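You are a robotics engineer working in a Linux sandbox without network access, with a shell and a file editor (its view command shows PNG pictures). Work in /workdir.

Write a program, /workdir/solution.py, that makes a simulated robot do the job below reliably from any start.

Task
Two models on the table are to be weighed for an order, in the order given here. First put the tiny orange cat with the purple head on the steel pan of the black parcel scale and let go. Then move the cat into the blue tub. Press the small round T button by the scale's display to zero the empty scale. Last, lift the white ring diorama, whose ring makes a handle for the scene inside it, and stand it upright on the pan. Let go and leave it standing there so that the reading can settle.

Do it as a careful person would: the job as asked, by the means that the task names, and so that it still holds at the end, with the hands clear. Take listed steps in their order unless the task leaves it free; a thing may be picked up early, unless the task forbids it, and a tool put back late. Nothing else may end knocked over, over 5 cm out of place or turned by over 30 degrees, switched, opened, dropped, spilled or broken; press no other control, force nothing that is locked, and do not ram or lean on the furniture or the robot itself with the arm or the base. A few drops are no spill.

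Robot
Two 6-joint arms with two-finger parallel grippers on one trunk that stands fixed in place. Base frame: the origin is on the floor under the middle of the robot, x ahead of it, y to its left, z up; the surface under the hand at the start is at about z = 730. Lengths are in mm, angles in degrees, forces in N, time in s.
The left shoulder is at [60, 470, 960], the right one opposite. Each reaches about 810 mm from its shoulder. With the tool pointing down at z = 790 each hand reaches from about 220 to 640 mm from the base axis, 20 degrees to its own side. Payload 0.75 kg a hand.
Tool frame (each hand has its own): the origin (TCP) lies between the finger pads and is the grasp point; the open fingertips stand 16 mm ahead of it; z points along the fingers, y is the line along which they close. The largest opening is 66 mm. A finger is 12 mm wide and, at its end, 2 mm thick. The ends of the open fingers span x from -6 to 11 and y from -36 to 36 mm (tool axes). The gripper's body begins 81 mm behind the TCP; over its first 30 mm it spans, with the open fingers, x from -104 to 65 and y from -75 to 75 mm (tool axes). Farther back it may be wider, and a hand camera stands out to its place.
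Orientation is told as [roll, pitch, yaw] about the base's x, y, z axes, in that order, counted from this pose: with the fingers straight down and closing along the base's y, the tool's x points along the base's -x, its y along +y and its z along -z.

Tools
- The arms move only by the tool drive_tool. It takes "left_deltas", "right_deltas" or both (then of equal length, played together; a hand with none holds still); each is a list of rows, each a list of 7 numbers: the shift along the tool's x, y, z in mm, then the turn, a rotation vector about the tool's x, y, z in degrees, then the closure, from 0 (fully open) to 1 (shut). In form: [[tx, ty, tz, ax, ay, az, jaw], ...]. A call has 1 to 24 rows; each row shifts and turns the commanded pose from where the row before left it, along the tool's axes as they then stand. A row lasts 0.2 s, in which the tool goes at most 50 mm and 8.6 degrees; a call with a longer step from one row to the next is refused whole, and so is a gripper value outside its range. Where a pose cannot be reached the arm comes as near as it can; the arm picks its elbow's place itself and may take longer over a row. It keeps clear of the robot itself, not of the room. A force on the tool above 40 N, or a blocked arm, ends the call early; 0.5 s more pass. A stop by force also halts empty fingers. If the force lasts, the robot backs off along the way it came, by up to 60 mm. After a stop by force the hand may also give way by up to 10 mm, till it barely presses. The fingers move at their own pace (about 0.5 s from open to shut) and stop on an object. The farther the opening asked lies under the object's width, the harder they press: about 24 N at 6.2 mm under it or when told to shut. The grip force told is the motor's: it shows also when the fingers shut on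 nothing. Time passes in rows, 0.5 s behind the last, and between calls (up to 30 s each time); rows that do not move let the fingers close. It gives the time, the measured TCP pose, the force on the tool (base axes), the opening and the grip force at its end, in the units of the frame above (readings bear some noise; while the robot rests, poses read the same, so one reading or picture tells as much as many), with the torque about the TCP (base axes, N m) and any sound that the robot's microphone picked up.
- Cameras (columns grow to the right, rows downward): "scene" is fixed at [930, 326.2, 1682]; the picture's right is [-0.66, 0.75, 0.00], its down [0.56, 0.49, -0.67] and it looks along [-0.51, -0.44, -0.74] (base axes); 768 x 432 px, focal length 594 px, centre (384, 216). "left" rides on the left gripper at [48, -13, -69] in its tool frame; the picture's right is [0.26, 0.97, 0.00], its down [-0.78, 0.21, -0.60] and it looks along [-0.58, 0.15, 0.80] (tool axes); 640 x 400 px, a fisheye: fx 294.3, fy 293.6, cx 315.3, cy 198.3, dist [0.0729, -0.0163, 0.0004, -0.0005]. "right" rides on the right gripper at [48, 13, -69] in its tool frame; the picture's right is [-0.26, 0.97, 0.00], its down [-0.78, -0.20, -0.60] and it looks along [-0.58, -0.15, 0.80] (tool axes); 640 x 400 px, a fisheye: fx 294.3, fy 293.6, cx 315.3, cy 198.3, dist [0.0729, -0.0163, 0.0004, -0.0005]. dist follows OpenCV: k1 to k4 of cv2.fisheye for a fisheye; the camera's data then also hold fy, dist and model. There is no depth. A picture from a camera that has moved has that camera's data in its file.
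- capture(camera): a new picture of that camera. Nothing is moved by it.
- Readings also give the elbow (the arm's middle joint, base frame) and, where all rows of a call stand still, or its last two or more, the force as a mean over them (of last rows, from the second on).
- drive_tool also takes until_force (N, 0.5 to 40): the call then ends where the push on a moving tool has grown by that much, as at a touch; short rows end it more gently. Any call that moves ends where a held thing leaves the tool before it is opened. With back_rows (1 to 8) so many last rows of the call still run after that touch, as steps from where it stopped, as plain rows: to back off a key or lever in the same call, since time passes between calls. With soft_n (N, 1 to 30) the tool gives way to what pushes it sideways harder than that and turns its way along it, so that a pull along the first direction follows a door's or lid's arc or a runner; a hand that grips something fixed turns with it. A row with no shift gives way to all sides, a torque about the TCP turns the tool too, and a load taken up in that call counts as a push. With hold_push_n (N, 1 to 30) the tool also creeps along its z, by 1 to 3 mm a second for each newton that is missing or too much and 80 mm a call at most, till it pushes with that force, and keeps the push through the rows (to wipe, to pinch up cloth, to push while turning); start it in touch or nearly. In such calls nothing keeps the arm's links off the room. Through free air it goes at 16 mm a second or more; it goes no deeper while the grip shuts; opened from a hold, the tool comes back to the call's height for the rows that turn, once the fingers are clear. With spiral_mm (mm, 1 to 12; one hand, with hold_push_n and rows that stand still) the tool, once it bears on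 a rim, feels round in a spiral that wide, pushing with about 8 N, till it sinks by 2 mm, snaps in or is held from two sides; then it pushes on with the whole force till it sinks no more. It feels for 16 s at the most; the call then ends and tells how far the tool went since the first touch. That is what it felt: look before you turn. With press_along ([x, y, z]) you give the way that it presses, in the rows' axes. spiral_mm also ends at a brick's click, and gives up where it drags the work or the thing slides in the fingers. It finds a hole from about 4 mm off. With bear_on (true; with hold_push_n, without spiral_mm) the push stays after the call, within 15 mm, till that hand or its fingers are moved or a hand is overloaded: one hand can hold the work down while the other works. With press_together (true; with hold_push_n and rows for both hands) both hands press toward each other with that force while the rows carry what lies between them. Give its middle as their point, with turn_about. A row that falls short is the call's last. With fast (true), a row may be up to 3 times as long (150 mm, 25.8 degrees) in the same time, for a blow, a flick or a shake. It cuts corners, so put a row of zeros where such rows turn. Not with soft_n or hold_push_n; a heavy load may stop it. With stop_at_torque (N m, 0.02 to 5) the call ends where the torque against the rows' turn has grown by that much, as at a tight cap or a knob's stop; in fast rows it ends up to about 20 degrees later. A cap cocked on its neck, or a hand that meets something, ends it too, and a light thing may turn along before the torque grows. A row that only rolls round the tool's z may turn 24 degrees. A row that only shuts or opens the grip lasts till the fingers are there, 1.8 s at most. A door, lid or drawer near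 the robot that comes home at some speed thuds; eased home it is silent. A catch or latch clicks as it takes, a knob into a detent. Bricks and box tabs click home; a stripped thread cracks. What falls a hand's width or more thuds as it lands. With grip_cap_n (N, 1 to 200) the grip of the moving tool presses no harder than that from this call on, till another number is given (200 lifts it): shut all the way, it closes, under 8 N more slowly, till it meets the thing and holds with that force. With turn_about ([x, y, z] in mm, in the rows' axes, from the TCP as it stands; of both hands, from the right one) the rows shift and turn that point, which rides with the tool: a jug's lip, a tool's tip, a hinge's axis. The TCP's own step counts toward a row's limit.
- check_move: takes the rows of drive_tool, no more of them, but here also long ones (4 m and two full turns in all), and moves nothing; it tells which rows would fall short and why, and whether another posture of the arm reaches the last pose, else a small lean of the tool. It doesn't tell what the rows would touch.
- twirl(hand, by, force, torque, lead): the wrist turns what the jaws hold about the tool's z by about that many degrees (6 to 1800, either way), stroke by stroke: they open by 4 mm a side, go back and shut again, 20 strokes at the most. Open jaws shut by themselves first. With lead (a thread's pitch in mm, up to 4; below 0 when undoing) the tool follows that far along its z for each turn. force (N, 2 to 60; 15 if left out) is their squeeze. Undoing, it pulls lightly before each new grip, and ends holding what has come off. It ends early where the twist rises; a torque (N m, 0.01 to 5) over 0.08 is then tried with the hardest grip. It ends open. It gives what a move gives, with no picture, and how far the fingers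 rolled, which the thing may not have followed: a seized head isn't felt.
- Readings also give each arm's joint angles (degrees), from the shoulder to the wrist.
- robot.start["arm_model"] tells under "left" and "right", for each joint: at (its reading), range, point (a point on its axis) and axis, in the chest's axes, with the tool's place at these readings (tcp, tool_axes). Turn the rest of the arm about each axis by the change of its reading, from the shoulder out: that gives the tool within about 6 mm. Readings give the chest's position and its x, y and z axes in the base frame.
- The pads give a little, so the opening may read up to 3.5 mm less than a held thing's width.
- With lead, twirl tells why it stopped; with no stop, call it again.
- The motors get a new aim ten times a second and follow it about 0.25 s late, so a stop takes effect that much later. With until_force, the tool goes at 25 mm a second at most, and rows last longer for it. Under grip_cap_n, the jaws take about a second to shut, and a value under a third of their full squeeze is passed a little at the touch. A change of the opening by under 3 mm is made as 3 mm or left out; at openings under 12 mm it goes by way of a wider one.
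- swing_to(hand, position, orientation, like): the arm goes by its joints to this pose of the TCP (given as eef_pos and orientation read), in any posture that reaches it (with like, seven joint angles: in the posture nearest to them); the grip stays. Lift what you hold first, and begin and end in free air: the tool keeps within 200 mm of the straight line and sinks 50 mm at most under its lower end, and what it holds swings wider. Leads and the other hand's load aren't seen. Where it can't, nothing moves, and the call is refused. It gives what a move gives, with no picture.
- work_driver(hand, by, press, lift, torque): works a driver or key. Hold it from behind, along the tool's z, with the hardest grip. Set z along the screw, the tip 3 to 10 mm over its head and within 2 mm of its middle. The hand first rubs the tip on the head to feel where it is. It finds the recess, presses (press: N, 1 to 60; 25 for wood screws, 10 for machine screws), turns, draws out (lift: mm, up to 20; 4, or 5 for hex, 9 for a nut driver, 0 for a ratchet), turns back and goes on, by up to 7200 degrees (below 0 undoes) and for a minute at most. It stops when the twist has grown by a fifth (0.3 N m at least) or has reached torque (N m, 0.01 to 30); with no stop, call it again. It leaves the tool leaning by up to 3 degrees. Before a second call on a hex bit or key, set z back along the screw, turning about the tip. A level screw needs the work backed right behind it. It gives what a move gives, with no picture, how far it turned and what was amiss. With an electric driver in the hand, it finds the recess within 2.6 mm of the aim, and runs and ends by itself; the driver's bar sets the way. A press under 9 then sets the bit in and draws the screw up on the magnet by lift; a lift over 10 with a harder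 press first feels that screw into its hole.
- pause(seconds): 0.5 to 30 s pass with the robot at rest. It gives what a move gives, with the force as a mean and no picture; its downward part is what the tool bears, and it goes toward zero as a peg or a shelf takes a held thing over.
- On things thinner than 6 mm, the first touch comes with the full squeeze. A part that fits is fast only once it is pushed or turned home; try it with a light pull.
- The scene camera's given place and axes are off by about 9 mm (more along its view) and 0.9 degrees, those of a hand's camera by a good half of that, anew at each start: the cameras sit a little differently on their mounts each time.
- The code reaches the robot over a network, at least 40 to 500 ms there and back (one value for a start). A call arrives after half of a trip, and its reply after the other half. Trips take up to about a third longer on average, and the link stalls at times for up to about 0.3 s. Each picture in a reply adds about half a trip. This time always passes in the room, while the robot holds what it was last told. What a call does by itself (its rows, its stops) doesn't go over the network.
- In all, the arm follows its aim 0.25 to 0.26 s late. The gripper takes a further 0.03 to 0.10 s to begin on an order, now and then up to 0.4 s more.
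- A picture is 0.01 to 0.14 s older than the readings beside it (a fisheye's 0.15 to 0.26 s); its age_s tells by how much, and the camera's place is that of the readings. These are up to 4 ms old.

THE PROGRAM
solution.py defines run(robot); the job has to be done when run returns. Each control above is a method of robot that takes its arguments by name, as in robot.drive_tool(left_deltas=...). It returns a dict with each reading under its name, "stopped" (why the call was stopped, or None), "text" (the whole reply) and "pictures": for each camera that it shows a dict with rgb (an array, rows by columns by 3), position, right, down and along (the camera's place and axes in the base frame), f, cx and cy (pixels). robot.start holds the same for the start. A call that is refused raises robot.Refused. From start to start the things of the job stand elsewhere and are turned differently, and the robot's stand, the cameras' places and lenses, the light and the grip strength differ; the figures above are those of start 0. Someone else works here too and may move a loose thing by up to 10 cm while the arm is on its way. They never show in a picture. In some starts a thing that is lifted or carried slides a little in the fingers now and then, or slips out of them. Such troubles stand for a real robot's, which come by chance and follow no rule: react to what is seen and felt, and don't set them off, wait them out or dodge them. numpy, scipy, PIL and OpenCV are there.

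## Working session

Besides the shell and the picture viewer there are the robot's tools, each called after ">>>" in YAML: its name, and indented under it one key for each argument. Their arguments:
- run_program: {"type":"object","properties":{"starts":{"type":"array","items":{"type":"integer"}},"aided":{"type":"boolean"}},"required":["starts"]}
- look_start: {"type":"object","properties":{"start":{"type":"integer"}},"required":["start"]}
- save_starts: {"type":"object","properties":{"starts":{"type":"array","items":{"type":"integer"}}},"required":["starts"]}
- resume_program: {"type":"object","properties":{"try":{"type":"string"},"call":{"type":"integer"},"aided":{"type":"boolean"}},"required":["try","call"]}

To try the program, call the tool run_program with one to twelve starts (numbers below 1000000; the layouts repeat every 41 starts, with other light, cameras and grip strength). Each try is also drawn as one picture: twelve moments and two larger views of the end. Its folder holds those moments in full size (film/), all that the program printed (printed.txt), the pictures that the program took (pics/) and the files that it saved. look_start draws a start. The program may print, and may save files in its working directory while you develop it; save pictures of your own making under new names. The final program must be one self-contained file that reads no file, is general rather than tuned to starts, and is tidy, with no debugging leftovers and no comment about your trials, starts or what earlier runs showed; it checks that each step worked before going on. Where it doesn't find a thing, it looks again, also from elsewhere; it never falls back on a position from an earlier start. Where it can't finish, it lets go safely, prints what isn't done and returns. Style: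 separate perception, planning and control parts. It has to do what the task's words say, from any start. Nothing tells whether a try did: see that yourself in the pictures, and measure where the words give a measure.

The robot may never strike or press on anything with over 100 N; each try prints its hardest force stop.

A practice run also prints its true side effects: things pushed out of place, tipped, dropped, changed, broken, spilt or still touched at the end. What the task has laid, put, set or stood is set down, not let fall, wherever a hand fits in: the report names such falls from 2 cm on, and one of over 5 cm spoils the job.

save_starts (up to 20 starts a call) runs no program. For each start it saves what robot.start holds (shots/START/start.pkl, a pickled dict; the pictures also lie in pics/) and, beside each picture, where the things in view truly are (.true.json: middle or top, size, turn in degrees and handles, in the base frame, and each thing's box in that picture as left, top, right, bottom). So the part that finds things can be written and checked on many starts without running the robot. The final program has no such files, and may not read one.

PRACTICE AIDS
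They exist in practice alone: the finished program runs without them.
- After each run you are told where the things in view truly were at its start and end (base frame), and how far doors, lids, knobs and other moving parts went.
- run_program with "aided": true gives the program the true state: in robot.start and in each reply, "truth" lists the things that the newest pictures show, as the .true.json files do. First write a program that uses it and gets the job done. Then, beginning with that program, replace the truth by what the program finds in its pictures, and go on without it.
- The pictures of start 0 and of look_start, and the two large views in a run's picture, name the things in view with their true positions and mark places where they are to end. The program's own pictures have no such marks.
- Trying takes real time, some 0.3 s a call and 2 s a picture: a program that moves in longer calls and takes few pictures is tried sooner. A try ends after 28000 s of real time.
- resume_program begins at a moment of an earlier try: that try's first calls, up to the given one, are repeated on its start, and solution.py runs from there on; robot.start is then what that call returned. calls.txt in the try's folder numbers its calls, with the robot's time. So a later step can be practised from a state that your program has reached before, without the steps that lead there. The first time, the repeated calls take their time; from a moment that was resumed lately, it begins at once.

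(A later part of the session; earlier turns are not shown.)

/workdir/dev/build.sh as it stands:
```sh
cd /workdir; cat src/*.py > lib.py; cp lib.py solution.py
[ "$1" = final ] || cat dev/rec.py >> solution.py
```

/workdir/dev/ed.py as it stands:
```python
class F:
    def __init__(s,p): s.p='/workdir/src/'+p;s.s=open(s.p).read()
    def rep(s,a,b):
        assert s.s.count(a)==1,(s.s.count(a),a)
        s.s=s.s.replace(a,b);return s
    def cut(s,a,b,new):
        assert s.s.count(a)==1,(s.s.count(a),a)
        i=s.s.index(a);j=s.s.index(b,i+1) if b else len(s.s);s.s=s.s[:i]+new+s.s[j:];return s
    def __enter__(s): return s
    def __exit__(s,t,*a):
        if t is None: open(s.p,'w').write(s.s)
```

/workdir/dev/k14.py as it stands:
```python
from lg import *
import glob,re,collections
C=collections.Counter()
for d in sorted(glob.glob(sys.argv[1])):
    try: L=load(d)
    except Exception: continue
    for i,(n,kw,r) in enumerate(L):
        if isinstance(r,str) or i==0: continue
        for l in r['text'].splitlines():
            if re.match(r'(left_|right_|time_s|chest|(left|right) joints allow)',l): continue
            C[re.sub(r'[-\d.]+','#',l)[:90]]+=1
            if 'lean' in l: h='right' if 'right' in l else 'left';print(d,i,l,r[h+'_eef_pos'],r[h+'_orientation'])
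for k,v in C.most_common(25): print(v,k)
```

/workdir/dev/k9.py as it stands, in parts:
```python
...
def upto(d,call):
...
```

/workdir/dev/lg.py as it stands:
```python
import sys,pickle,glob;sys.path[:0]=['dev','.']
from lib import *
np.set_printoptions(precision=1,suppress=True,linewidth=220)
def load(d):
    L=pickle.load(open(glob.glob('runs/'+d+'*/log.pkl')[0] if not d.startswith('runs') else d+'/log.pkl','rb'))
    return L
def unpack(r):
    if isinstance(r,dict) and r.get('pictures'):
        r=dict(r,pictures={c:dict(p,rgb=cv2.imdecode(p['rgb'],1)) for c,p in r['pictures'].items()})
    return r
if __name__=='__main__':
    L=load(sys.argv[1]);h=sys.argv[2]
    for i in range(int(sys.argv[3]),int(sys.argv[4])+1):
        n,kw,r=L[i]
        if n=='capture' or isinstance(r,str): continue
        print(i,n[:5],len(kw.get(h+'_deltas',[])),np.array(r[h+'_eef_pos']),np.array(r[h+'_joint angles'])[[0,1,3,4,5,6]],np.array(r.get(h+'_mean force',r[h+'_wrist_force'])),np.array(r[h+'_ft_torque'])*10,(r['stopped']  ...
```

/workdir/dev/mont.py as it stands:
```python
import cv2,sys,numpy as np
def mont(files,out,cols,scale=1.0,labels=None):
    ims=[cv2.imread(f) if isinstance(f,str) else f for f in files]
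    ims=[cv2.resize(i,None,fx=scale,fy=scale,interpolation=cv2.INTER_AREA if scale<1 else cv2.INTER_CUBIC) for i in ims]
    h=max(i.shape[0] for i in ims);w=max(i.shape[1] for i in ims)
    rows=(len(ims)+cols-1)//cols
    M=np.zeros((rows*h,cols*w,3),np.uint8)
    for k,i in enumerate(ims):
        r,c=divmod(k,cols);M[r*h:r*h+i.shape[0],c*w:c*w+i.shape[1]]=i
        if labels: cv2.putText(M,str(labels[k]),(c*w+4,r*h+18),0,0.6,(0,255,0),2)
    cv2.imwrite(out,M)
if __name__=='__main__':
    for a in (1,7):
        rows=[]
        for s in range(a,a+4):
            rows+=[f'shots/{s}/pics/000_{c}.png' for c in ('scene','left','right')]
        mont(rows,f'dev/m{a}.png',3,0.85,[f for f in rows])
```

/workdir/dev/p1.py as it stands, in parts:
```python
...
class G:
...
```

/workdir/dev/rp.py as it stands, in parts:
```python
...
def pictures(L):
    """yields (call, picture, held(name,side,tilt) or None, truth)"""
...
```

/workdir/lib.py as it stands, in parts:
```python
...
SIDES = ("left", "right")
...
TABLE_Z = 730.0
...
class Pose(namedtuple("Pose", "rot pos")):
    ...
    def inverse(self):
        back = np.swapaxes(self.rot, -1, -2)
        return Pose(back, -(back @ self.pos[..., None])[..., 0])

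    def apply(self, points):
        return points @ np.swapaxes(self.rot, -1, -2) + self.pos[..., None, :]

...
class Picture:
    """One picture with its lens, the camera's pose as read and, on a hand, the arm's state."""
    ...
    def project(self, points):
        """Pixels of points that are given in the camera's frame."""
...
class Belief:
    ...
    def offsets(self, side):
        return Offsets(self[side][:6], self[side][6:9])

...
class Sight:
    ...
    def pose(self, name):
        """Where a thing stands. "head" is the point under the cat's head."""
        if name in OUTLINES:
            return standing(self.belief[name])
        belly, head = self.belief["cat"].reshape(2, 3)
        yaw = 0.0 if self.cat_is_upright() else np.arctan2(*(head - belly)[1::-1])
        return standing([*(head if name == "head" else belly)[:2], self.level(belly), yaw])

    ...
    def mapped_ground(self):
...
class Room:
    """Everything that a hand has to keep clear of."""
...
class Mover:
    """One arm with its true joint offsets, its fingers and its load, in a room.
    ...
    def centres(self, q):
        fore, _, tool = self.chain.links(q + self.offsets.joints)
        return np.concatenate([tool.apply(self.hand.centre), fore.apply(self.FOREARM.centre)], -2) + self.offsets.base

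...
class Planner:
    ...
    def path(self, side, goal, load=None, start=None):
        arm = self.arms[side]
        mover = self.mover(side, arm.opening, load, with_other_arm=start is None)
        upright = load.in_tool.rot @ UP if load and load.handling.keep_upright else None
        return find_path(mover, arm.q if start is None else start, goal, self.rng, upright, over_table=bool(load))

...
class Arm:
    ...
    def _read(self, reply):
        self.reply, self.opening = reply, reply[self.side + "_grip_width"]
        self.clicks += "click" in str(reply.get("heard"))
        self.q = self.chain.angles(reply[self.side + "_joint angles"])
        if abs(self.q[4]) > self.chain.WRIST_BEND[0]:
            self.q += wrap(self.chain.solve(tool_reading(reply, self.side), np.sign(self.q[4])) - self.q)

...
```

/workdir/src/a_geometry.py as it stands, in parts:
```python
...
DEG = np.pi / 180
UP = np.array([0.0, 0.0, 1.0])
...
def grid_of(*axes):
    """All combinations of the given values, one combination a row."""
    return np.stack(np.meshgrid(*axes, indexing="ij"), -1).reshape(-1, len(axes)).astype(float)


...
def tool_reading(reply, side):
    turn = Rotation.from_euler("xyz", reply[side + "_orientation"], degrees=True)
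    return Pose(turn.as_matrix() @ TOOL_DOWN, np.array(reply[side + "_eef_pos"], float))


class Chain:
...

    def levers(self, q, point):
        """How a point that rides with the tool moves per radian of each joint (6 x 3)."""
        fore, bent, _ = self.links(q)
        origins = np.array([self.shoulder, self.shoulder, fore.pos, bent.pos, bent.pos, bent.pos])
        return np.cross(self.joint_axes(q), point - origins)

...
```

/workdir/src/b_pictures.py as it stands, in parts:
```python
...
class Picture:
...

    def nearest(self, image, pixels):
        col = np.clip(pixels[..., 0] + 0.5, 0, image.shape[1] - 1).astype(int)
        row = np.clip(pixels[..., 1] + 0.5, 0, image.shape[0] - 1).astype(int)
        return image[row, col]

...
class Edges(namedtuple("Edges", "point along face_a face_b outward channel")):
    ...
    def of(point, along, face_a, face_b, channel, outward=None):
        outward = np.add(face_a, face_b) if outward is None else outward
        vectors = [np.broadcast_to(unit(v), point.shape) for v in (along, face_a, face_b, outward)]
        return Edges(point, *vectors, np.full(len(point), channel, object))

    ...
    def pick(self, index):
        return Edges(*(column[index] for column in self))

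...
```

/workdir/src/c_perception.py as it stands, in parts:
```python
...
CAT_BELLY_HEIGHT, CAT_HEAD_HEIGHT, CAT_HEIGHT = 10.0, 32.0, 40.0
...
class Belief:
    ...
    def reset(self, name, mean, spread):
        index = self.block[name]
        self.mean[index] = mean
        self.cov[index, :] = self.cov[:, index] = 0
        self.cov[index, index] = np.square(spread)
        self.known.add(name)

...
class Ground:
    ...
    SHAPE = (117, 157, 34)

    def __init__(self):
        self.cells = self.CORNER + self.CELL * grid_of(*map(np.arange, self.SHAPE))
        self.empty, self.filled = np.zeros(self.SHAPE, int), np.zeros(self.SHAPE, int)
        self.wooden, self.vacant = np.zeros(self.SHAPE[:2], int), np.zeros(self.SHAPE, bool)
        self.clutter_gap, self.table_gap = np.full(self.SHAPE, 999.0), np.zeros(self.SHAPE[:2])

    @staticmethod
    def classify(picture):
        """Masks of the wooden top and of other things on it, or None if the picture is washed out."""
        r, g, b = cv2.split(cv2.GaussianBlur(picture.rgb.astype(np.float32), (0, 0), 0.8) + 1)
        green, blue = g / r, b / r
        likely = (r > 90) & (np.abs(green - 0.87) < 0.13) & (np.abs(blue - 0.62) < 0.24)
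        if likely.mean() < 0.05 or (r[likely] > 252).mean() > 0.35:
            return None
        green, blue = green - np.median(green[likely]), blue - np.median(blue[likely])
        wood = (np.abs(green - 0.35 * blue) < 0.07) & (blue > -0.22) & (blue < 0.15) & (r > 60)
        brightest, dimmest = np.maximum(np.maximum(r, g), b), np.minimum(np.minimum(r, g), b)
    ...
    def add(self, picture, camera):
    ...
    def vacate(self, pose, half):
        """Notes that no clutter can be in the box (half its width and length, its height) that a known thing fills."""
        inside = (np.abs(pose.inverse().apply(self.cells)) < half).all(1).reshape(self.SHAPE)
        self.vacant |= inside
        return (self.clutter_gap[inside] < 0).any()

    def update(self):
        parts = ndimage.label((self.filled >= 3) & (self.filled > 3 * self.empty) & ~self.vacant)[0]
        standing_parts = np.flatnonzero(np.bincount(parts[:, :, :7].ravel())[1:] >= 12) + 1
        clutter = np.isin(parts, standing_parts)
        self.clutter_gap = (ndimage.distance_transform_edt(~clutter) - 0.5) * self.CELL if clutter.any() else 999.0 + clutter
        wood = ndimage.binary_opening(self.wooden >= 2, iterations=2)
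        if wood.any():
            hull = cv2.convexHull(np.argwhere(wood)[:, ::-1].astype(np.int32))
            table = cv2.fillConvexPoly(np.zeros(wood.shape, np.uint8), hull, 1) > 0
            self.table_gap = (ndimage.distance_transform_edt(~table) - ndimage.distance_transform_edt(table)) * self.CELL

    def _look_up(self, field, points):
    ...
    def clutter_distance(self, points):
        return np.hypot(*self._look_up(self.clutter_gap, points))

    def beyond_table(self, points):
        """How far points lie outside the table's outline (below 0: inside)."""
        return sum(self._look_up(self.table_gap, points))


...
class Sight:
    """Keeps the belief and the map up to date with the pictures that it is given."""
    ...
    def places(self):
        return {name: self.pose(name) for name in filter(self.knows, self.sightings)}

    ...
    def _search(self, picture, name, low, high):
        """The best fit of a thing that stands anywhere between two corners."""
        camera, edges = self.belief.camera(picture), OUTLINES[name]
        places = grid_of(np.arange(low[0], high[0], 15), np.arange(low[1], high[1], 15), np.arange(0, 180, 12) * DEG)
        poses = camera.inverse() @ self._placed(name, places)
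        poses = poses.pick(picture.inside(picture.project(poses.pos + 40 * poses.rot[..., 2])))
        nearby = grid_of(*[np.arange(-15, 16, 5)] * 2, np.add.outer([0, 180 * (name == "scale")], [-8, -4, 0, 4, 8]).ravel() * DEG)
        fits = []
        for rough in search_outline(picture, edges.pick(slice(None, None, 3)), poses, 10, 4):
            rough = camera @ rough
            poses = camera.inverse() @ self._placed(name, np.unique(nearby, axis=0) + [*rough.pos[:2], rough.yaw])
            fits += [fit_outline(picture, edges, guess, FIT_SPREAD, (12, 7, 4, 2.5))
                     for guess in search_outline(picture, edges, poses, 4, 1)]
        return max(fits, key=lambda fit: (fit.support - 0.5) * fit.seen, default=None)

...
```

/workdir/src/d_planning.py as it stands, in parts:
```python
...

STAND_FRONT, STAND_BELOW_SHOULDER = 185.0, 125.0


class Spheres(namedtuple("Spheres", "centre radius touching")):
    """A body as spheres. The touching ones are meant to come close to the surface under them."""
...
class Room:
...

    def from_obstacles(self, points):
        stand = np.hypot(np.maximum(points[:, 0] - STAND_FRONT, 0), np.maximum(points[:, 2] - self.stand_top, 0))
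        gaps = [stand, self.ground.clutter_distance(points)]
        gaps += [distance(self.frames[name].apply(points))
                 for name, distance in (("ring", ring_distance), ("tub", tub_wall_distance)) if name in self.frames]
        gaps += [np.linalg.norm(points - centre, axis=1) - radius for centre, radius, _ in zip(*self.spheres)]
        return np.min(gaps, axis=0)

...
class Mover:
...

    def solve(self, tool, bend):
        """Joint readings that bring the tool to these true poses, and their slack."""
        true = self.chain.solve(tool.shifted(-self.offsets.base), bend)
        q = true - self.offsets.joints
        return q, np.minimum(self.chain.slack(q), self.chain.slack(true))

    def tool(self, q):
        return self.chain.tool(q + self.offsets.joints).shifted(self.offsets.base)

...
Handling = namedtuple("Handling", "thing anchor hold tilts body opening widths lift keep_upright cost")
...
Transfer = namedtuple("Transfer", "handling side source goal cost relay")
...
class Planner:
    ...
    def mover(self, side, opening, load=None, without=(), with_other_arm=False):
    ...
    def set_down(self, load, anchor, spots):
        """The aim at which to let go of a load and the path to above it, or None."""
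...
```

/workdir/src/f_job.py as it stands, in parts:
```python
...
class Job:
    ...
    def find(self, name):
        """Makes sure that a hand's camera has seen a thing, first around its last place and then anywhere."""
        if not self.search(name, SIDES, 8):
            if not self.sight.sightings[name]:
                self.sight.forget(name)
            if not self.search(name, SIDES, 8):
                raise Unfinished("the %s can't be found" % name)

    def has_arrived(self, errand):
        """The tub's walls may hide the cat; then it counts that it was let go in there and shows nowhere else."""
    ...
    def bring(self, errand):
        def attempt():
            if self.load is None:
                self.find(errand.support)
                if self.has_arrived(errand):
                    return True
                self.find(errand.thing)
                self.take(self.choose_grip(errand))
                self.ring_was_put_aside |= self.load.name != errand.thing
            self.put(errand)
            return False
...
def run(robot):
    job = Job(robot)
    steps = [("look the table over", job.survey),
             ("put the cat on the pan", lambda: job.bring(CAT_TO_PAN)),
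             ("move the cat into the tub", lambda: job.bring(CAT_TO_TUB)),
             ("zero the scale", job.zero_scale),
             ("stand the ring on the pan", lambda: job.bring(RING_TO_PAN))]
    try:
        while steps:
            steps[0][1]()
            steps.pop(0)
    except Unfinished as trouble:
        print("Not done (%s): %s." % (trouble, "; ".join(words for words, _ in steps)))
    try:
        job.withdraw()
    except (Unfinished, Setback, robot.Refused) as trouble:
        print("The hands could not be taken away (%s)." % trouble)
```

```bash
cd /workdir && python3 - <<'E'
import sys;sys.path[:0]=['dev','.']
from lg import *
from mont import mont
L=load('runs/013_start38');ims=[];lab=[]
for i in (135,134,153,146):
    r=unpack(L[i][2])
    for c,p in r['pictures'].items(): ims.append(np.ascontiguousarray(p['rgb'][...,::-1]));lab.append('38:%d'%i)
mont(ims,'dev/a.png',2,1,lab)
E
ls runs/013_start38/film; python3 -c "
import json;print([t['name'] for t in json.load(open('shots/38/pics/000_scene.true.json'))] if isinstance(json.load(open('shots/38/pics/000_scene.true.json')),list) else json.load(open('shots/38/pics/000_scene.true.json')).keys())"
```

```text
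00_0s.png
01_21s.png
02_64s.png
03_97s.png
04_124s.png
05_150s.png
06_216s.png
07_273s.png
08_320s.png
09_388s.png
10_484s.png
11_565s.png
dict_keys(['time_s', 'things'])
```

View /workdir/dev/a.png

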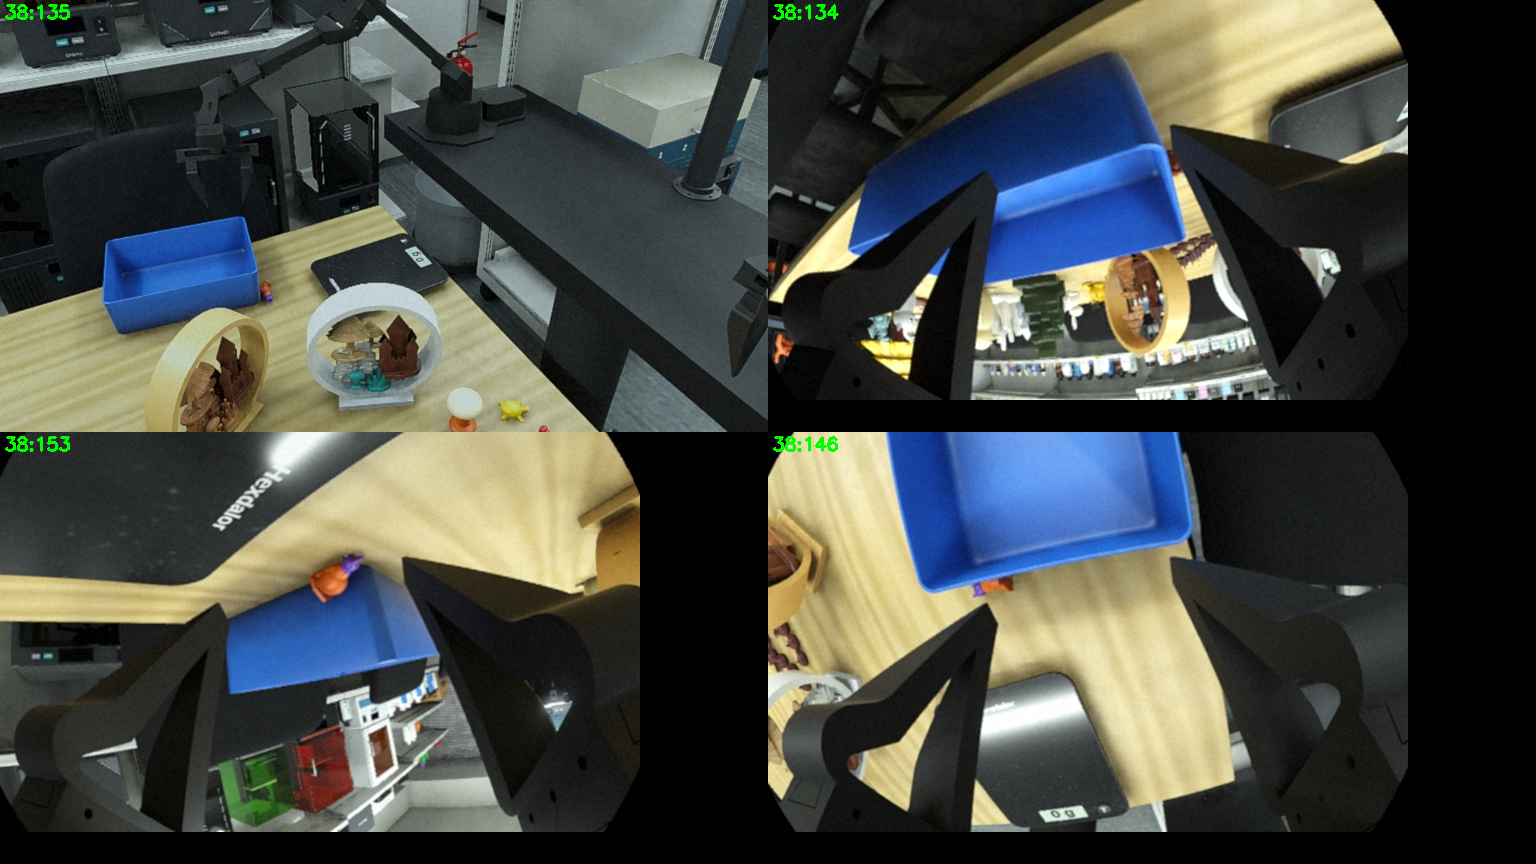

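```bash
cd /workdir && sed -i 's/for i,(n,kw,r) in enumerate(L):/for i,(n,kw,r) in enumerate(x for x in L if len(x)==3):/' dev/k14.py && python3 dev/k14.py 'runs/0*_*' 2>&1 | cut -c1-170; python3 - <<'E'
import json,glob,collections
N=collections.Counter()
for f in glob.glob('/workdir/shots/*/pics/*.true.json'):
    for t in json.load(open(f))['things']: N[t['name']]+=1
print([k for k in N if 'lizard' not in k])
E
cd /workdir; python3 - <<'E'
import sys;sys.path[:0]=['dev','.']
from mont import mont
import json
S=[1,2,3,4,5,6,8,12,14]
mont(['shots/%d/pics/000_scene.png'%s for s in S],'dev/a.png',3,0.66,S)
for s in S:
    T=json.load(open('shots/%d/pics/000_scene.true.json'%s))['things'];print(s,[t['centre'][:2] for t in T if t['name']=='parcel scale'],json.load(open('shots/%d/pics/000_scene.json'%s)).get('position'))
E
```

```text
runs/013_start37 89 the right wrist leant on something, up to 6 N [572.1, -410.5, 812.5] [-1.3, -40.4, 83.7]
runs/013_start37 92 the right wrist leant on something, up to 6 N [503.0, -304.0, 775.8] [-0.2, -42.6, 58.8]
runs/013_start38 167 the right wrist leant on something, up to 27 N [633.0, -429.3, 834.4] [-2.0, -42.7, 72.4]
runs/013_start38 168 the right wrist leant on something, up to 27 N [632.5, -428.5, 834.9] [-1.7, -42.5, 72.3]
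runs/013_start38 169 the right wrist leant on something, up to 18 N [626.0, -474.7, 836.4] [-1.8, -43.2, 76.3]
runs/013_start38 170 the right wrist leant on something, up to 18 N [626.6, -474.2, 837.1] [-1.9, -43.1, 76.2]
runs/013_start38 171 the right wrist leant on something, up to 4 N [472.6, -433.7, 993.3] [9.8, -16.1, 30.7]
2572 taken
137 stops so far: #, the hardest at # N
37 heard: click
9 stopped in row # (left hand): the force on the tool passed its limit at # N (the readings 
7 the right wrist leant on something, up to # N
4 stopped in row # (right hand): the force on the tool passed its limit at # N (the readings
2 stopped in row # (right hand): the held thing left the tool; the commanded pose is now the
2 stopped in row # (left hand): the held thing left the tool; the commanded pose is now the 
2 heard: thud
['model cat', 'parcel scale pan', 'sorting tub', 'parcel scale tare button', 'ring diorama', 'model mushroom', 'model turtle', 'model penguin', 'model frog', 'model crystal', 'parcel scale']
1 [[420.0, -170.0]] [1158.5, -479.9, 1465.3]
2 [[420.0, -170.0]] [653.0, -625.5, 1689.2]
3 [[370.0, -170.0]] [-170.2, -475.4, 1582.0]
4 [[420.0, -170.0]] [929.8, 312.7, 1595.9]
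5 [[420.0, -170.0]] [722.9, 472.8, 1603.1]
6 [[420.0, -170.0]] [1179.1, -513.2, 1425.4]
8 [[370.0, -170.0]] [835.6, -557.4, 1585.8]
12 [[370.0, -170.0]] [277.1, -907.0, 1407.4]
14 [[370.0, -170.0]] [823.4, 269.0, 1590.9]
```

View /workdir/dev/a.png

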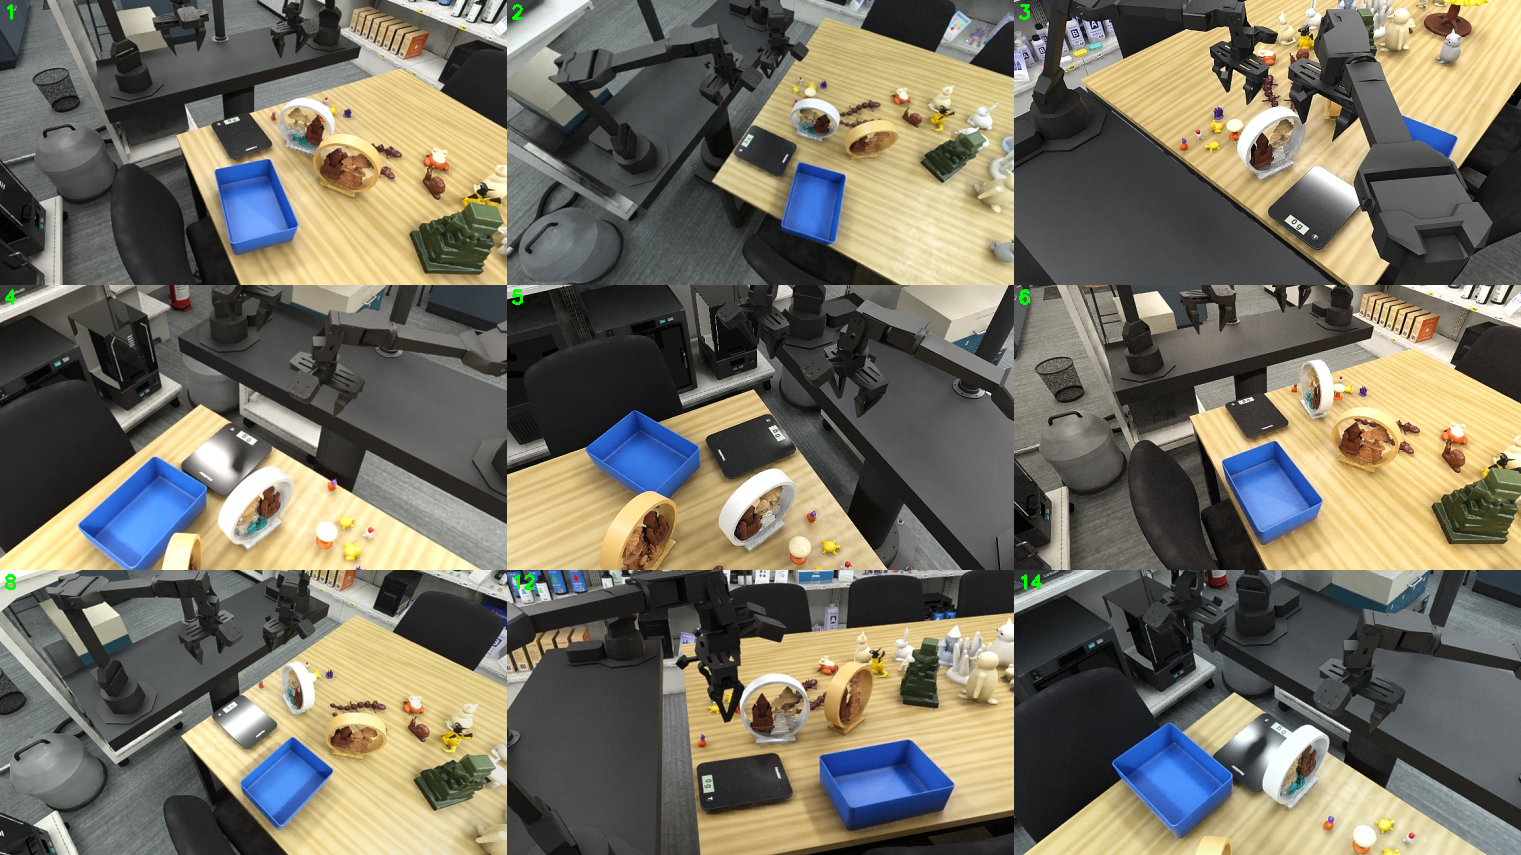

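```bash
cd /workdir && python3 - <<'E'
import sys;sys.path[:0]=['dev','.']
from lg import *
from mont import mont
ims=[]
for s in (1,6,5,4):
    st=pickle.load(open('shots/%d/start.pkl'%s,'rb'));P=Picture('scene',st['pictures']['scene']);im=np.ascontiguousarray(((P.rgb[...,::-1]/255.)**.5*255).astype(np.uint8))
    for y,z,c in ((-350,730,(0,0,255)),(-540,900,(255,0,0)),(-540,1000,(0,255,0)),(-600,950,(0,255,255))):
        for x in range(400,1001,50):
            u=P.project(P.read_pose.inverse().apply(np.array([[x,y,z]],float)))[0];cv2.circle(im,(int(u[0]),int(u[1])),2+2*(x%200==0),c,-1)
    ims.append(im)
mont(ims,'dev/a.png',2,1,[1,6,5,4])
E
```

```text
(no output)
```

View /workdir/dev/a.png

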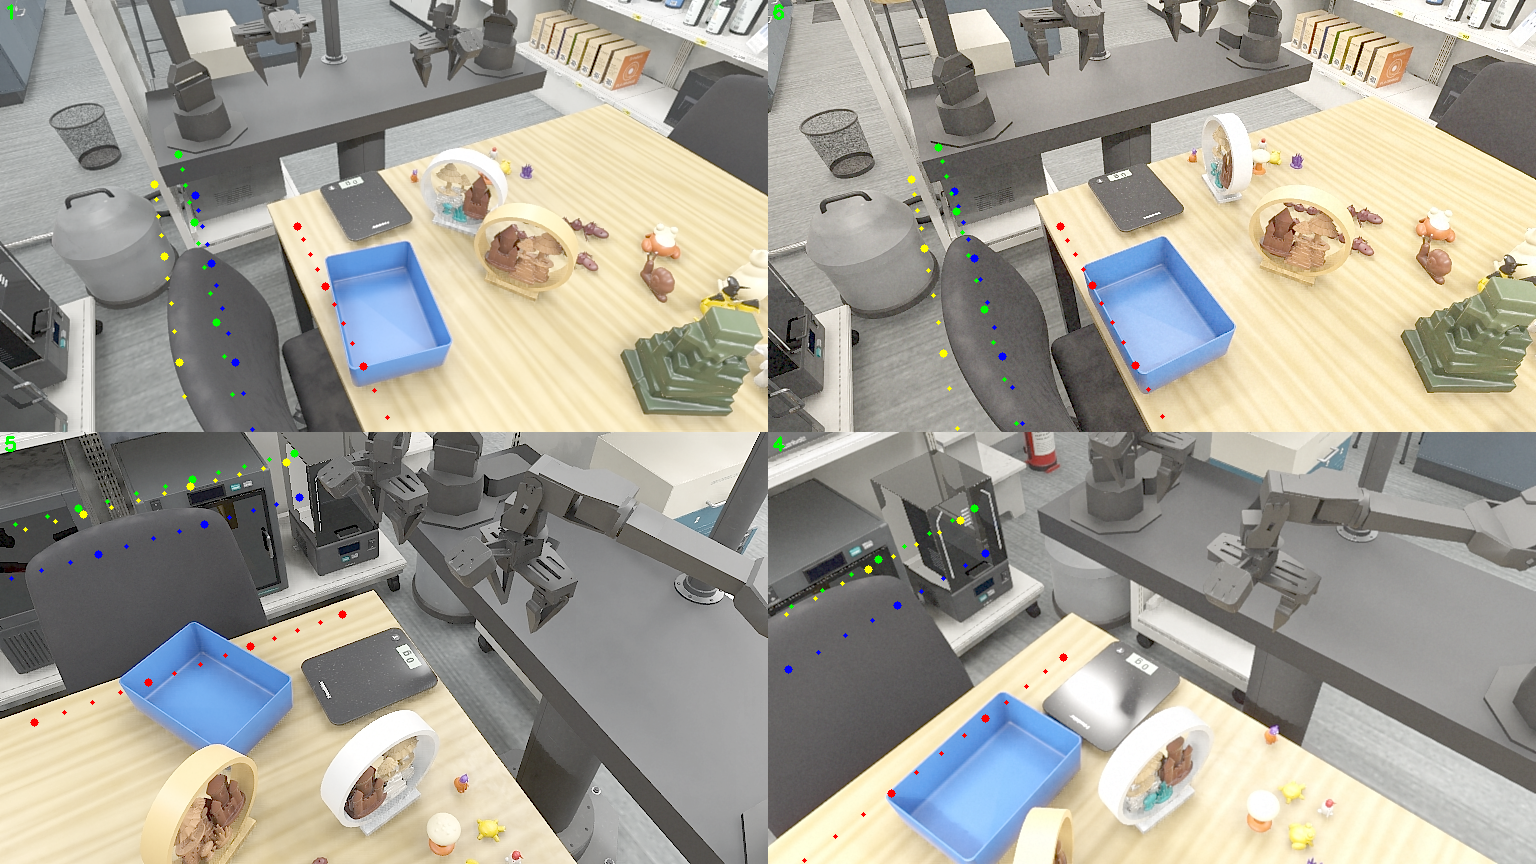

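```bash
cd /workdir && cat dev/p1.py | head -40 && python3 - <<'E'
import sys;sys.path.insert(0,'dev')
from ed import F
with F('c_perception.py') as f:
    f.rep('''        self.clutter_gap, self.table_gap = np.full(self.SHAPE, 999.0), np.zeros(self.SHAPE[:2])
''','''        self.clutter_gap = np.full(self.SHAPE, 999.0)
        self._set_table(ndimage.binary_erosion(np.ones(self.SHAPE[:2]), iterations=20))

    def _set_table(self, table):
        self.table_gap = (ndimage.distance_transform_edt(~table) - ndimage.distance_transform_edt(table)) * self.CELL
        self.near_edge = self.CORNER[0] + self.CELL * table.any(1).argmax()
''')
    f.rep('''            table = cv2.fillConvexPoly(np.zeros(wood.shape, np.uint8), hull, 1) > 0
            self.table_gap = (ndimage.distance_transform_edt(~table) - ndimage.distance_transform_edt(table)) * self.CELL
''','''            self._set_table(cv2.fillConvexPoly(np.zeros(wood.shape, np.uint8), hull, 1) > 0)
''')
with F('d_planning.py') as f:
    f.rep('''STAND_FRONT, STAND_BELOW_SHOULDER = 185.0, 125.0
''','''STAND_FRONT, STAND_BELOW_SHOULDER = 185.0, 125.0
FURNITURE_GAP, FURNITURE_TOP = 90.0, TABLE_Z + 240.0
''')
    f.rep('''    def from_obstacles(self, points):
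''','''    def from_furniture(self, points):
        """Chairs may stand round the table, except on the robot's side."""
        outside = [FURNITURE_GAP - self.ground.beyond_table(points), points[:, 2] - FURNITURE_TOP,
                   self.ground.near_edge + 2 * FURNITURE_GAP - points[:, 0]]
        return np.linalg.norm(np.maximum(outside, 0), axis=0)

    def from_obstacles(self, points):
''')
    f.rep("gaps = [stand, self.ground.clutter_distance(points)]","gaps = [stand, self.from_furniture(points), self.ground.clutter_distance(points)]")
E
sh dev/build.sh
```

```text
import sys,pickle,time;sys.path[:0]=['dev','.']
from lib import *
np.set_printoptions(precision=0,suppress=True,linewidth=200)
L=pickle.load(open('dev/L.pkl','rb'));st=pickle.load(open('shots/0/start.pkl','rb'))
CH={h:Chain(st['arm_model'][h],np.array(st['chest position'])) for h in SIDES}
Off=namedtuple('Off','joints base')(np.zeros(6),np.zeros(3))
class G:
    def __init__(s,T):
        sc=np.array(T['parcel scale']['centre'][:2]);s.sc=sc
        s.c=[(sc+p,r,h) for p,r,h in(((-34,362),24,25),((45,343),28,66),((-35,420),17,40),((30,410),24,36),((75,449),20,48))]
        s.tan=standing([*(sc+[350,190]),730,-145*DEG]).inverse()
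    def clutter_distance(s,p):
        return np.min([np.hypot(np.maximum(np.linalg.norm(p[:,:2]-c,axis=1)-r,0),np.maximum(p[:,2]-730-h,0)) for c,r,h in s.c]+[ring_distance(s.tan.apply(p))],0)
    def beyond_table(s,p): return s.sc[0]-120+20-p[:,0]
def setup(s):
    T=L[s];P={k:np.r_[T[n]['centre'][:2],730,(T[n]['yaw']+(90 if k=='scale' else 0))*DEG] for k,n in dict(scale='parcel scale',ring='ring diorama',tub='sorting tub',cat='model cat').items()}
    return P,G(T)
if __name__=='__main__':
  rng=np.random.default_rng(0)
  for s in range(41):
    P,g=setup(s);th={k:standing(P[k]) for k in('scale','ring','tub')};none=Spheres.of(np.zeros((0,3)),1);out='%2d'%s;t0=time.time()
    pan=th['scale'].apply(PAN_MIDDLE[None])[0]
    for name,src,goals,az in(('cat',P['cat'][:3],pan_spots('cat',th['scale']),AZIMUTHS),('cat',pan,tub_spots(th['tub']),AZIMUTHS),('ring',P['ring'][:3],pan_spots('ring',th['scale']),P['ring'][3]+np.array([0,np.pi]))):
        H=HANDLING[name];room=Room({k:v for k,v in th.items() if k!=name},g,835,none)
        sources=spots_around(standing([*src,0]),np.zeros((1,3)),az,[0])
        plans=sum([plan_transfers(Mover(h,CH[h],Off,room,H.opening),H,sources,goals) for h in SIDES],[])
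        if not plans: out+=' | %-38s'%'NONE';continue
        p=min(plans,key=lambda p:p.cost);hold=H.hold(np.array(p.source.tilt))
        m=Mover(p.side,CH[p.side],Off,room,24 if name=='cat' else 44,H.body.placed(hold.inverse()))
        q=[m.solve((standing(x.place)@hold).shifted(H.lift*UP),np.sign(x.q[4]))[0] for x in(p.source,p.goal)]
        path=find_path(m,*q,rng,hold.rot[2] if H.keep_upright else None,True)
        out+=' | %s t%3.0f az%4.0f>%4.0f h%2.0f c%3.0f '%(p.side[0],p.source.tilt/DEG,wrap(p.source.place[3])/DEG,p.goal.place[3]/DEG,p.goal.place[2]-733 if src is pan else 0,p.cost)+('NOPATH' if path is None else 'n%d z%4.0f'%(len(path),m.tool(path).pos[:,2].max()))
    print(out,'%.1fs'%(time.time()-t0),flush=True)
```

```bash
cd /workdir && python3 - <<'E'
s=open('dev/p1.py').read()
s=s.replace("    def beyond_table(s,p): return s.sc[0]-120+20-p[:,0]","    def beyond_table(s,p): return np.maximum(s.sc[0]-120+20-p[:,0],s.sc[1]-215-p[:,1])\n    near_edge=property(lambda s:s.sc[0]-120)")
open('dev/p1.py','w').write(s)
E
cat > dev/k15.py <<'E'
from k9 import *
for d in sys.argv[1:]:
    first=min(int(m[1]) for m in re.finditer(r'\[(\d+) t\d+\] pick_up',open('runs/'+d+'/notes.txt').read()))
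    S,arms=upto(d,first);G=S.mapped_ground();L=load('runs/'+d);out=[]
    edge=[G.CORNER[1]+G.CELL*(G.table_gap[int((x-200)/6)]<0).argmax() for x in (450,600,750)]
    for h in SIDES:
        a=arms[h]
        for i,(n,kw,r) in enumerate(L):
            if i==0 or n=='capture' or isinstance(r,str) or h+'_deltas' not in kw: continue
            a._read(r);room=Room({},G if i>first else G0 if 'G0' in globals() else G,None,0,0)
            m=Mover(h,a.chain,S.belief.offsets(h),room,a.opening,None,[]);c=(room.from_furniture(m.centres(a.q))-m.body.radius).min()
            if c<20: out.append('%s%d:%.0f'%(h[0],i,c))
    print(d,'near',G.near_edge,'edge',edge,'scale',S.pose('scale').pos[:2],out,flush=True)
E
export OMP_NUM_THREADS=1
(timeout 560 python3 dev/k15.py $(cd runs; ls -d 012_* 013_start3[78]) > dev/k15.txt 2>&1; timeout 200 python3 dev/p3.py 10 11 17 30 33 > dev/p3b.txt 2>&1) & timeout 570 python3 dev/p3.py 0 1 2 3 4 5 6 7 8 9 12 13 14 15 16 18 19 20 21 22 23 24 25 26 27 28 29 31 32 34 35 36 37 38 39 40 > dev/p3a.txt 2>&1; cat dev/k15.txt dev/p3a.txt dev/p3b.txt
```

```text
012_start100 near 242.0 edge [np.float64(-388.0), np.float64(-376.0), np.float64(-352.0)] scale [ 369.6 -170.3] ['r13:-2']
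012_start102 near 254.0 edge [np.float64(-436.0), np.float64(-442.0), np.float64(-370.0)] scale [ 370.7 -218.4] ['r10:-2']
012_start104 near 296.0 edge [np.float64(-442.0), np.float64(-442.0), np.float64(-382.0)] scale [ 412.8 -219.4] ['r10:-2']
012_start106 near 290.0 edge [np.float64(-388.0), np.float64(-388.0), np.float64(-298.0)] scale [ 420.4 -169.1] ['r11:7', 'r12:-2', 'r147:-16']
012_start109 near 284.0 edge [np.float64(-388.0), np.float64(-394.0), np.float64(-262.0)] scale [ 414.3 -173. ] ['r10:5']
012_start110 near 284.0 edge [np.float64(-394.0), np.float64(-394.0), np.float64(-394.0)] scale [ 419.6 -173.1] []
012_start85 near 242.0 edge [np.float64(-388.0), np.float64(-364.0), np.float64(-340.0)] scale [ 370.9 -165.1] []
012_start88 near 296.0 edge [np.float64(-394.0), np.float64(-394.0), np.float64(-304.0)] scale [ 417.1 -175.2] ['r13:-1', 'r14:-1']
012_start90 near 248.0 edge [np.float64(-400.0), np.float64(-376.0), np.float64(-310.0)] scale [ 369.2 -176.4] ['r124:-30', 'r125:-30', 'r128:-17']
012_start94 near 248.0 edge [np.float64(-394.0), np.float64(-364.0), np.float64(-286.0)] scale [ 371.6 -167.6] ['r12:6', 'r13:7']
012_start97 near 248.0 edge [np.float64(-442.0), np.float64(-442.0), np.float64(-400.0)] scale [ 368.8 -220.5] []
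012_start98 near 290.0 edge [np.float64(-382.0), np.float64(-382.0), np.float64(-382.0)] scale [ 424.7 -167.9] ['r10:12']
013_start37 near 248.0 edge [np.float64(-394.0), np.float64(-394.0), np.float64(-388.0)] scale [ 370.3 -171.9] ['r89:-35']
013_start38 near 290.0 edge [np.float64(-394.0), np.float64(-388.0), np.float64(-310.0)] scale [ 417.4 -170.2] ['r12:-2', 'r13:-2', 'r94:5', 'r101:-30', 'r104:11', 'r131:4', 'r132:-23', 'r133:-26', 'r166:-24', 'r167:-35', 'r169:-35']
 0 | C l t 25 e 45 > [370. -70.] C r t  0 e 65 | H r t-30 e 38 h-14 | R r t-55 e 37 37s
 1 | C r t  5 e 49 | H r t-30 e 37 h-14 | R r t 50 e 44 21s
 2 | C l t 40 e 47 | C r t 35 e 43 h-15 | R r t-55 e 42 7s
 3 | C l t 30 e 43 | C r t  5 e 43 h-15 | R r t-45 e 37 11s
 4 | C r t 25 e 50 | H r t-25 e 42 h-14 | R l t 65 e 40 11s
 5 | C r t 45 e 54 | H r t-25 e 36 h-15 | R l t 65 e 40 17s
 6 | C r t-30 e 75 | H r t-30 e 36 h-14 | R l t 65 e 40 18s
 7 | C r t 35 e 49 | H r t-25 e 39 h-14 | R r t-25 e 42 15s
 8 | C r t  5 e 58 | C r t 35 e 45 h-15 | R l t 55 e 41 14s
 9 | H l t 35 e 45 | C r t 40 e 47 h-15 | R r t-45 e 40 7s
12 | C r t  0 e 56 | C r t 20 e 39 h-15 | R l t 55 e 41 14s
13 | C r t  0 e 49 | H r t 25 e 34 h-14 | R l t 25 e 41 > [370. -10.] R r t 10 e 43 27s
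14 | C l t  0 e 60 > [310. 110.] C r t 15 e 32 | C r t  0 e 47 h-15 | R r t-15 e 48 47s
15 | C r t  5 e 46 | C r t 20 e 42 h-15 | R r t-35 e 44 14s
16 | C l t 45 e 46 | C r t 40 e 44 h-15 | R r t-55 e 40 7s
18 | C r t 30 e 40 | C r t 20 e 46 h-15 | R r t-15 e 45 18s
19 | C r t 20 e 47 | H r t 45 e 41 h 7 | R r t 50 e 41 19s
20 | C r t  0 e 61 | H r t 40 e 41 h-14 | R r t 25 e 46 26s
21 | C r t 15 e 44 | C r t 15 e 48 h-15 | R l t 35 e 43 > [340. -40.] R r t  0 e 49 23s
22 | C r t 30 e 46 | H r t 25 e 37 h 7 | R l t 40 e 45 > [370. -40.] R r t  5 e 47 23s
23 | C r t 35 e 47 | H r t-20 e 37 h-15 | R l t 65 e 39 8s
24 | C l t 45 e 49 | H r t 25 e 36 h 7 | R l t 65 e 40 24s
25 | C r t 10 e 51 | H r t 35 e 35 h-14 | R r t-40 e 43 20s
26 | C l t 30 e 43 | H r t-30 e 37 h-14 | R l t 55 e 41 24s
27 | C r t 40 e 49 | H r t-20 e 38 h-15 | R r t-50 e 43 9s
28 | C r t 40 e 51 | C r t 40 e 42 h-15 | R l t 40 e 41 > [370. -10.] R r t 15 e 47 15s
29 | C r t-20 e 47 | H r t-20 e 35 h-15 | R l t 65 e 42 11s
31 | C l t 40 e 47 | H r t 30 e 36 h16 | R l t 65 e 42 13s
32 | C r t 50 e 49 | H r t-30 e 41 h-14 | R r t-35 e 43 17s
34 | C r t 20 e 47 | C r t 40 e 43 h-15 | R r t-55 e 37 11s
35 | C l t  0 e 93 > [310. 140.] C r t 25 e 37 | C r t 40 e 42 h-15 | R r t-15 e 43 40s
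10 | C r t 20 e 44 | H r t 30 e 41 h13 | R r t-25 e 45 21s
11 | C l t 45 e 48 | H r t 30 e 37 h16 | R r t-45 e 38 15s
17 | H r t 35 e 34 | H r t 30 e 37 h16 | R l t 25 e 46 > [370. -40.] R r t  5 e 47 33s
30 | C r t 20 e 37 | H r t 30 e 34 h13 | R r t 15 e 46 14s
33 | C l t  5 e 80 > [370. 110.] C r t 35 e 49 | H r t 30 e 36 h16 | R r t 35 e 45 32s
```

```bash
cd /workdir && python3 - <<'E'
import sys;sys.path.insert(0,'dev')
from ed import F
with F('c_perception.py') as f:
    f.rep('''        """Notes that no clutter can be in the box (half its width and length, its height) that a known thing fills."""
''','''        """Notes the box (half its width and length, its height) that a known thing fills: there is table
        under it and no clutter in it. Tells whether the map had clutter there."""
''')
    f.rep("wood = ndimage.binary_opening(self.wooden >= 2, iterations=2)","wood = ndimage.binary_opening(self.wooden >= 2, iterations=2) | self.vacant[..., 0]")
E
sh dev/build.sh final; awk 'length>120{print FILENAME": "FNR": "length}' src/*.py; python3 -m pyflakes solution.py 2>&1 | head; python3 - <<'E'
import ast,re,collections
src=open('/workdir/solution.py').read();t=ast.parse(src)
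names=set()
for n in ast.walk(t):
    if isinstance(n,(ast.FunctionDef,ast.ClassDef)): names.add(n.name)
    if isinstance(n,ast.Name) and isinstance(n.ctx,ast.Store): names.add(n.id)
    if isinstance(n,ast.Attribute) and isinstance(n.ctx,ast.Store): names.add(n.attr)
print([n for n in names if len(re.findall(r'\b'+n+r'\b',src))<2])
for n in ast.walk(t):
    if isinstance(n,ast.FunctionDef):
        used={x.id for x in ast.walk(n) if isinstance(x,ast.Name) and isinstance(x.ctx,ast.Load)}
        for a in n.args.args:
            if a.arg not in used: print(n.name,a.arg)
E
awk 'length>120{print}' solution.py
```

```text
src/c_perception.py: 202: 125
src/c_perception.py: 255: 128
src/c_perception.py: 371: 131
src/d_planning.py: 282: 122
src/d_planning.py: 331: 122
src/d_planning.py: 355: 127
src/d_planning.py: 408: 130
src/e_control.py: 49: 121
src/f_job.py: 30: 124
python3.13: No module named pyflakes
['__matmul__', 'levers', '__getitem__']
nearest self
        self.clutter_gap = (ndimage.distance_transform_edt(~clutter) - 0.5) * self.CELL if clutter.any() else 999.0 + clutter
            self.belief.reset(name, pose.apply(np.outer([CAT_BELLY_HEIGHT, CAT_HEAD_HEIGHT], UP)).ravel(), [6, 6, 1.5, 7, 7, 3])
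        nearby = grid_of(*[np.arange(-15, 16, 5)] * 2, np.add.outer([0, 180 * (name == "scale")], [-8, -4, 0, 4, 8]).ravel() * DEG)
WITH_TIPS = Handling("scale", "scale", button_hold, np.arange(-20, 21, 10) * DEG, Spheres.of([0, 0, 4], 4, touching=True),
        cost += 15 * np.exp(-((tool.pos - bad.pos) ** 2).sum(1) / 50 ** 2 - ((tool.rot - bad.rot) ** 2).sum((1, 2)) / 0.3)
        plans.append(Transfer(handling, mover.side, taken.pick(a[i]), set_down.pick(b[j]), total.min() + handling.cost, relay))
        things = {name: pose for name, pose in sight.places().items() if name not in without and not (load and name == load.name)}
            self._read(self.robot.drive_tool(**{self.side + "_deltas": rows[start:start + self.ROWS_A_CALL]}, **options))
        self.sight = Sight(chains, {side: tool_reading(start, side).inverse() @ pictures[side].read_pose for side in SIDES})
```

```bash
cd /workdir && python3 - <<'E'
import sys;sys.path.insert(0,'dev')
from ed import F
with F('a_geometry.py') as f:
    f.cut('    def levers(self, q, point):','    def solve(self, tool, bend):','')
with F('b_pictures.py') as f:
    f.rep('''    def nearest(self, image, pixels):
''','''    @staticmethod
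    def nearest(image, pixels):
''')
with F('c_perception.py') as f:
    f.rep('''        self.clutter_gap = (ndimage.distance_transform_edt(~clutter) - 0.5) * self.CELL if clutter.any() else 999.0 + clutter
''','''        self.clutter_gap = np.full(self.SHAPE, 999.0)
        if clutter.any():
            self.clutter_gap = (ndimage.distance_transform_edt(~clutter) - 0.5) * self.CELL
''')
    f.rep('''            self.belief.reset(name, pose.apply(np.outer([CAT_BELLY_HEIGHT, CAT_HEAD_HEIGHT], UP)).ravel(), [6, 6, 1.5, 7, 7, 3])
''','''            belly_and_head = pose.apply(np.outer([CAT_BELLY_HEIGHT, CAT_HEAD_HEIGHT], UP))
            self.belief.reset(name, belly_and_head.ravel(), [6, 6, 1.5, 7, 7, 3])
''')
    f.rep('''        nearby = grid_of(*[np.arange(-15, 16, 5)] * 2, np.add.outer([0, 180 * (name == "scale")], [-8, -4, 0, 4, 8]).ravel() * DEG)
''','''        turns = np.add.outer([0, 180] if name == "scale" else [0], [-8, -4, 0, 4, 8]).ravel() * DEG
        nearby = grid_of(np.arange(-15, 16, 5), np.arange(-15, 16, 5), turns)
''')
    f.rep("np.unique(nearby, axis=0) + [*rough.pos[:2], rough.yaw]","nearby + [*rough.pos[:2], rough.yaw]")
with F('d_planning.py') as f:
    f.rep('''WITH_TIPS = Handling("scale", "scale", button_hold, np.arange(-20, 21, 10) * DEG, Spheres.of([0, 0, 4], 4, touching=True),
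''','''WITH_TIPS = Handling("scale", "scale", button_hold, np.arange(-20, 21, 10) * DEG, Spheres.of(4 * UP, 4, touching=True),
''')
    f.rep('''        cost += 15 * np.exp(-((tool.pos - bad.pos) ** 2).sum(1) / 50 ** 2 - ((tool.rot - bad.rot) ** 2).sum((1, 2)) / 0.3)
''','''        apart = ((tool.pos - bad.pos) ** 2).sum(1) / 50 ** 2 + ((tool.rot - bad.rot) ** 2).sum((1, 2)) / 0.3
        cost += 15 * np.exp(-apart)
''')
    f.rep('''        plans.append(Transfer(handling, mover.side, taken.pick(a[i]), set_down.pick(b[j]), total.min() + handling.cost, relay))
''','''        plans.append(Transfer(handling, mover.side, taken.pick(a[i]), set_down.pick(b[j]),
                              total.min() + handling.cost, relay))
''')
    f.rep('''        things = {name: pose for name, pose in sight.places().items() if name not in without and not (load and name == load.name)}
''','''        without = [*without, load.name] if load else without
        things = {name: pose for name, pose in sight.places().items() if name not in without}
''')
with F('e_control.py') as f:
    f.rep('''            self._read(self.robot.drive_tool(**{self.side + "_deltas": rows[start:start + self.ROWS_A_CALL]}, **options))
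''','''            deltas = {self.side + "_deltas": rows[start:start + self.ROWS_A_CALL]}
            self._read(self.robot.drive_tool(**deltas, **options))
''')
with F('f_job.py') as f:
    f.rep('''        self.sight = Sight(chains, {side: tool_reading(start, side).inverse() @ pictures[side].read_pose for side in SIDES})
''','''        mounts = {side: tool_reading(start, side).inverse() @ pictures[side].read_pose for side in SIDES}
        self.sight = Sight(chains, mounts)
''')
    f.rep('''                if self.has_arrived(errand):
                    return True
                self.find(errand.thing)
''','''                if not self.has_arrived(errand):
                    self.find(errand.thing)
                if self.has_arrived(errand):
                    return True
''')
    f.rep('''    except Unfinished as trouble:
        print("Not done''','''    except Exception as trouble:  # whatever went wrong, the hands still have to let go and withdraw
        print("Not done''')
E
sh dev/build.sh; awk 'length>120{print FILENAME": "FNR": "length}' src/*.py; grep -n "least_squares" solution.py; sed -n '/def has_arrived/,/# ---- moving/p' solution.py
```

```text
11:from scipy.optimize import least_squares
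    def has_arrived(self, errand):
        """The tub's walls may hide the cat; then it counts that it was let go in there and shows nowhere else."""
        def is_there():
            return self.sight.knows(errand.thing) and self.sight.lies_within(
                self.sight.pose(errand.thing).pos, errand.support, errand.half, errand.middle)
        if is_there() and not self.search(errand.thing, ("scene", *SIDES), 6) and errand.support != "tub":
            self.find(errand.thing)
        return is_there()

    # ---- moving
```

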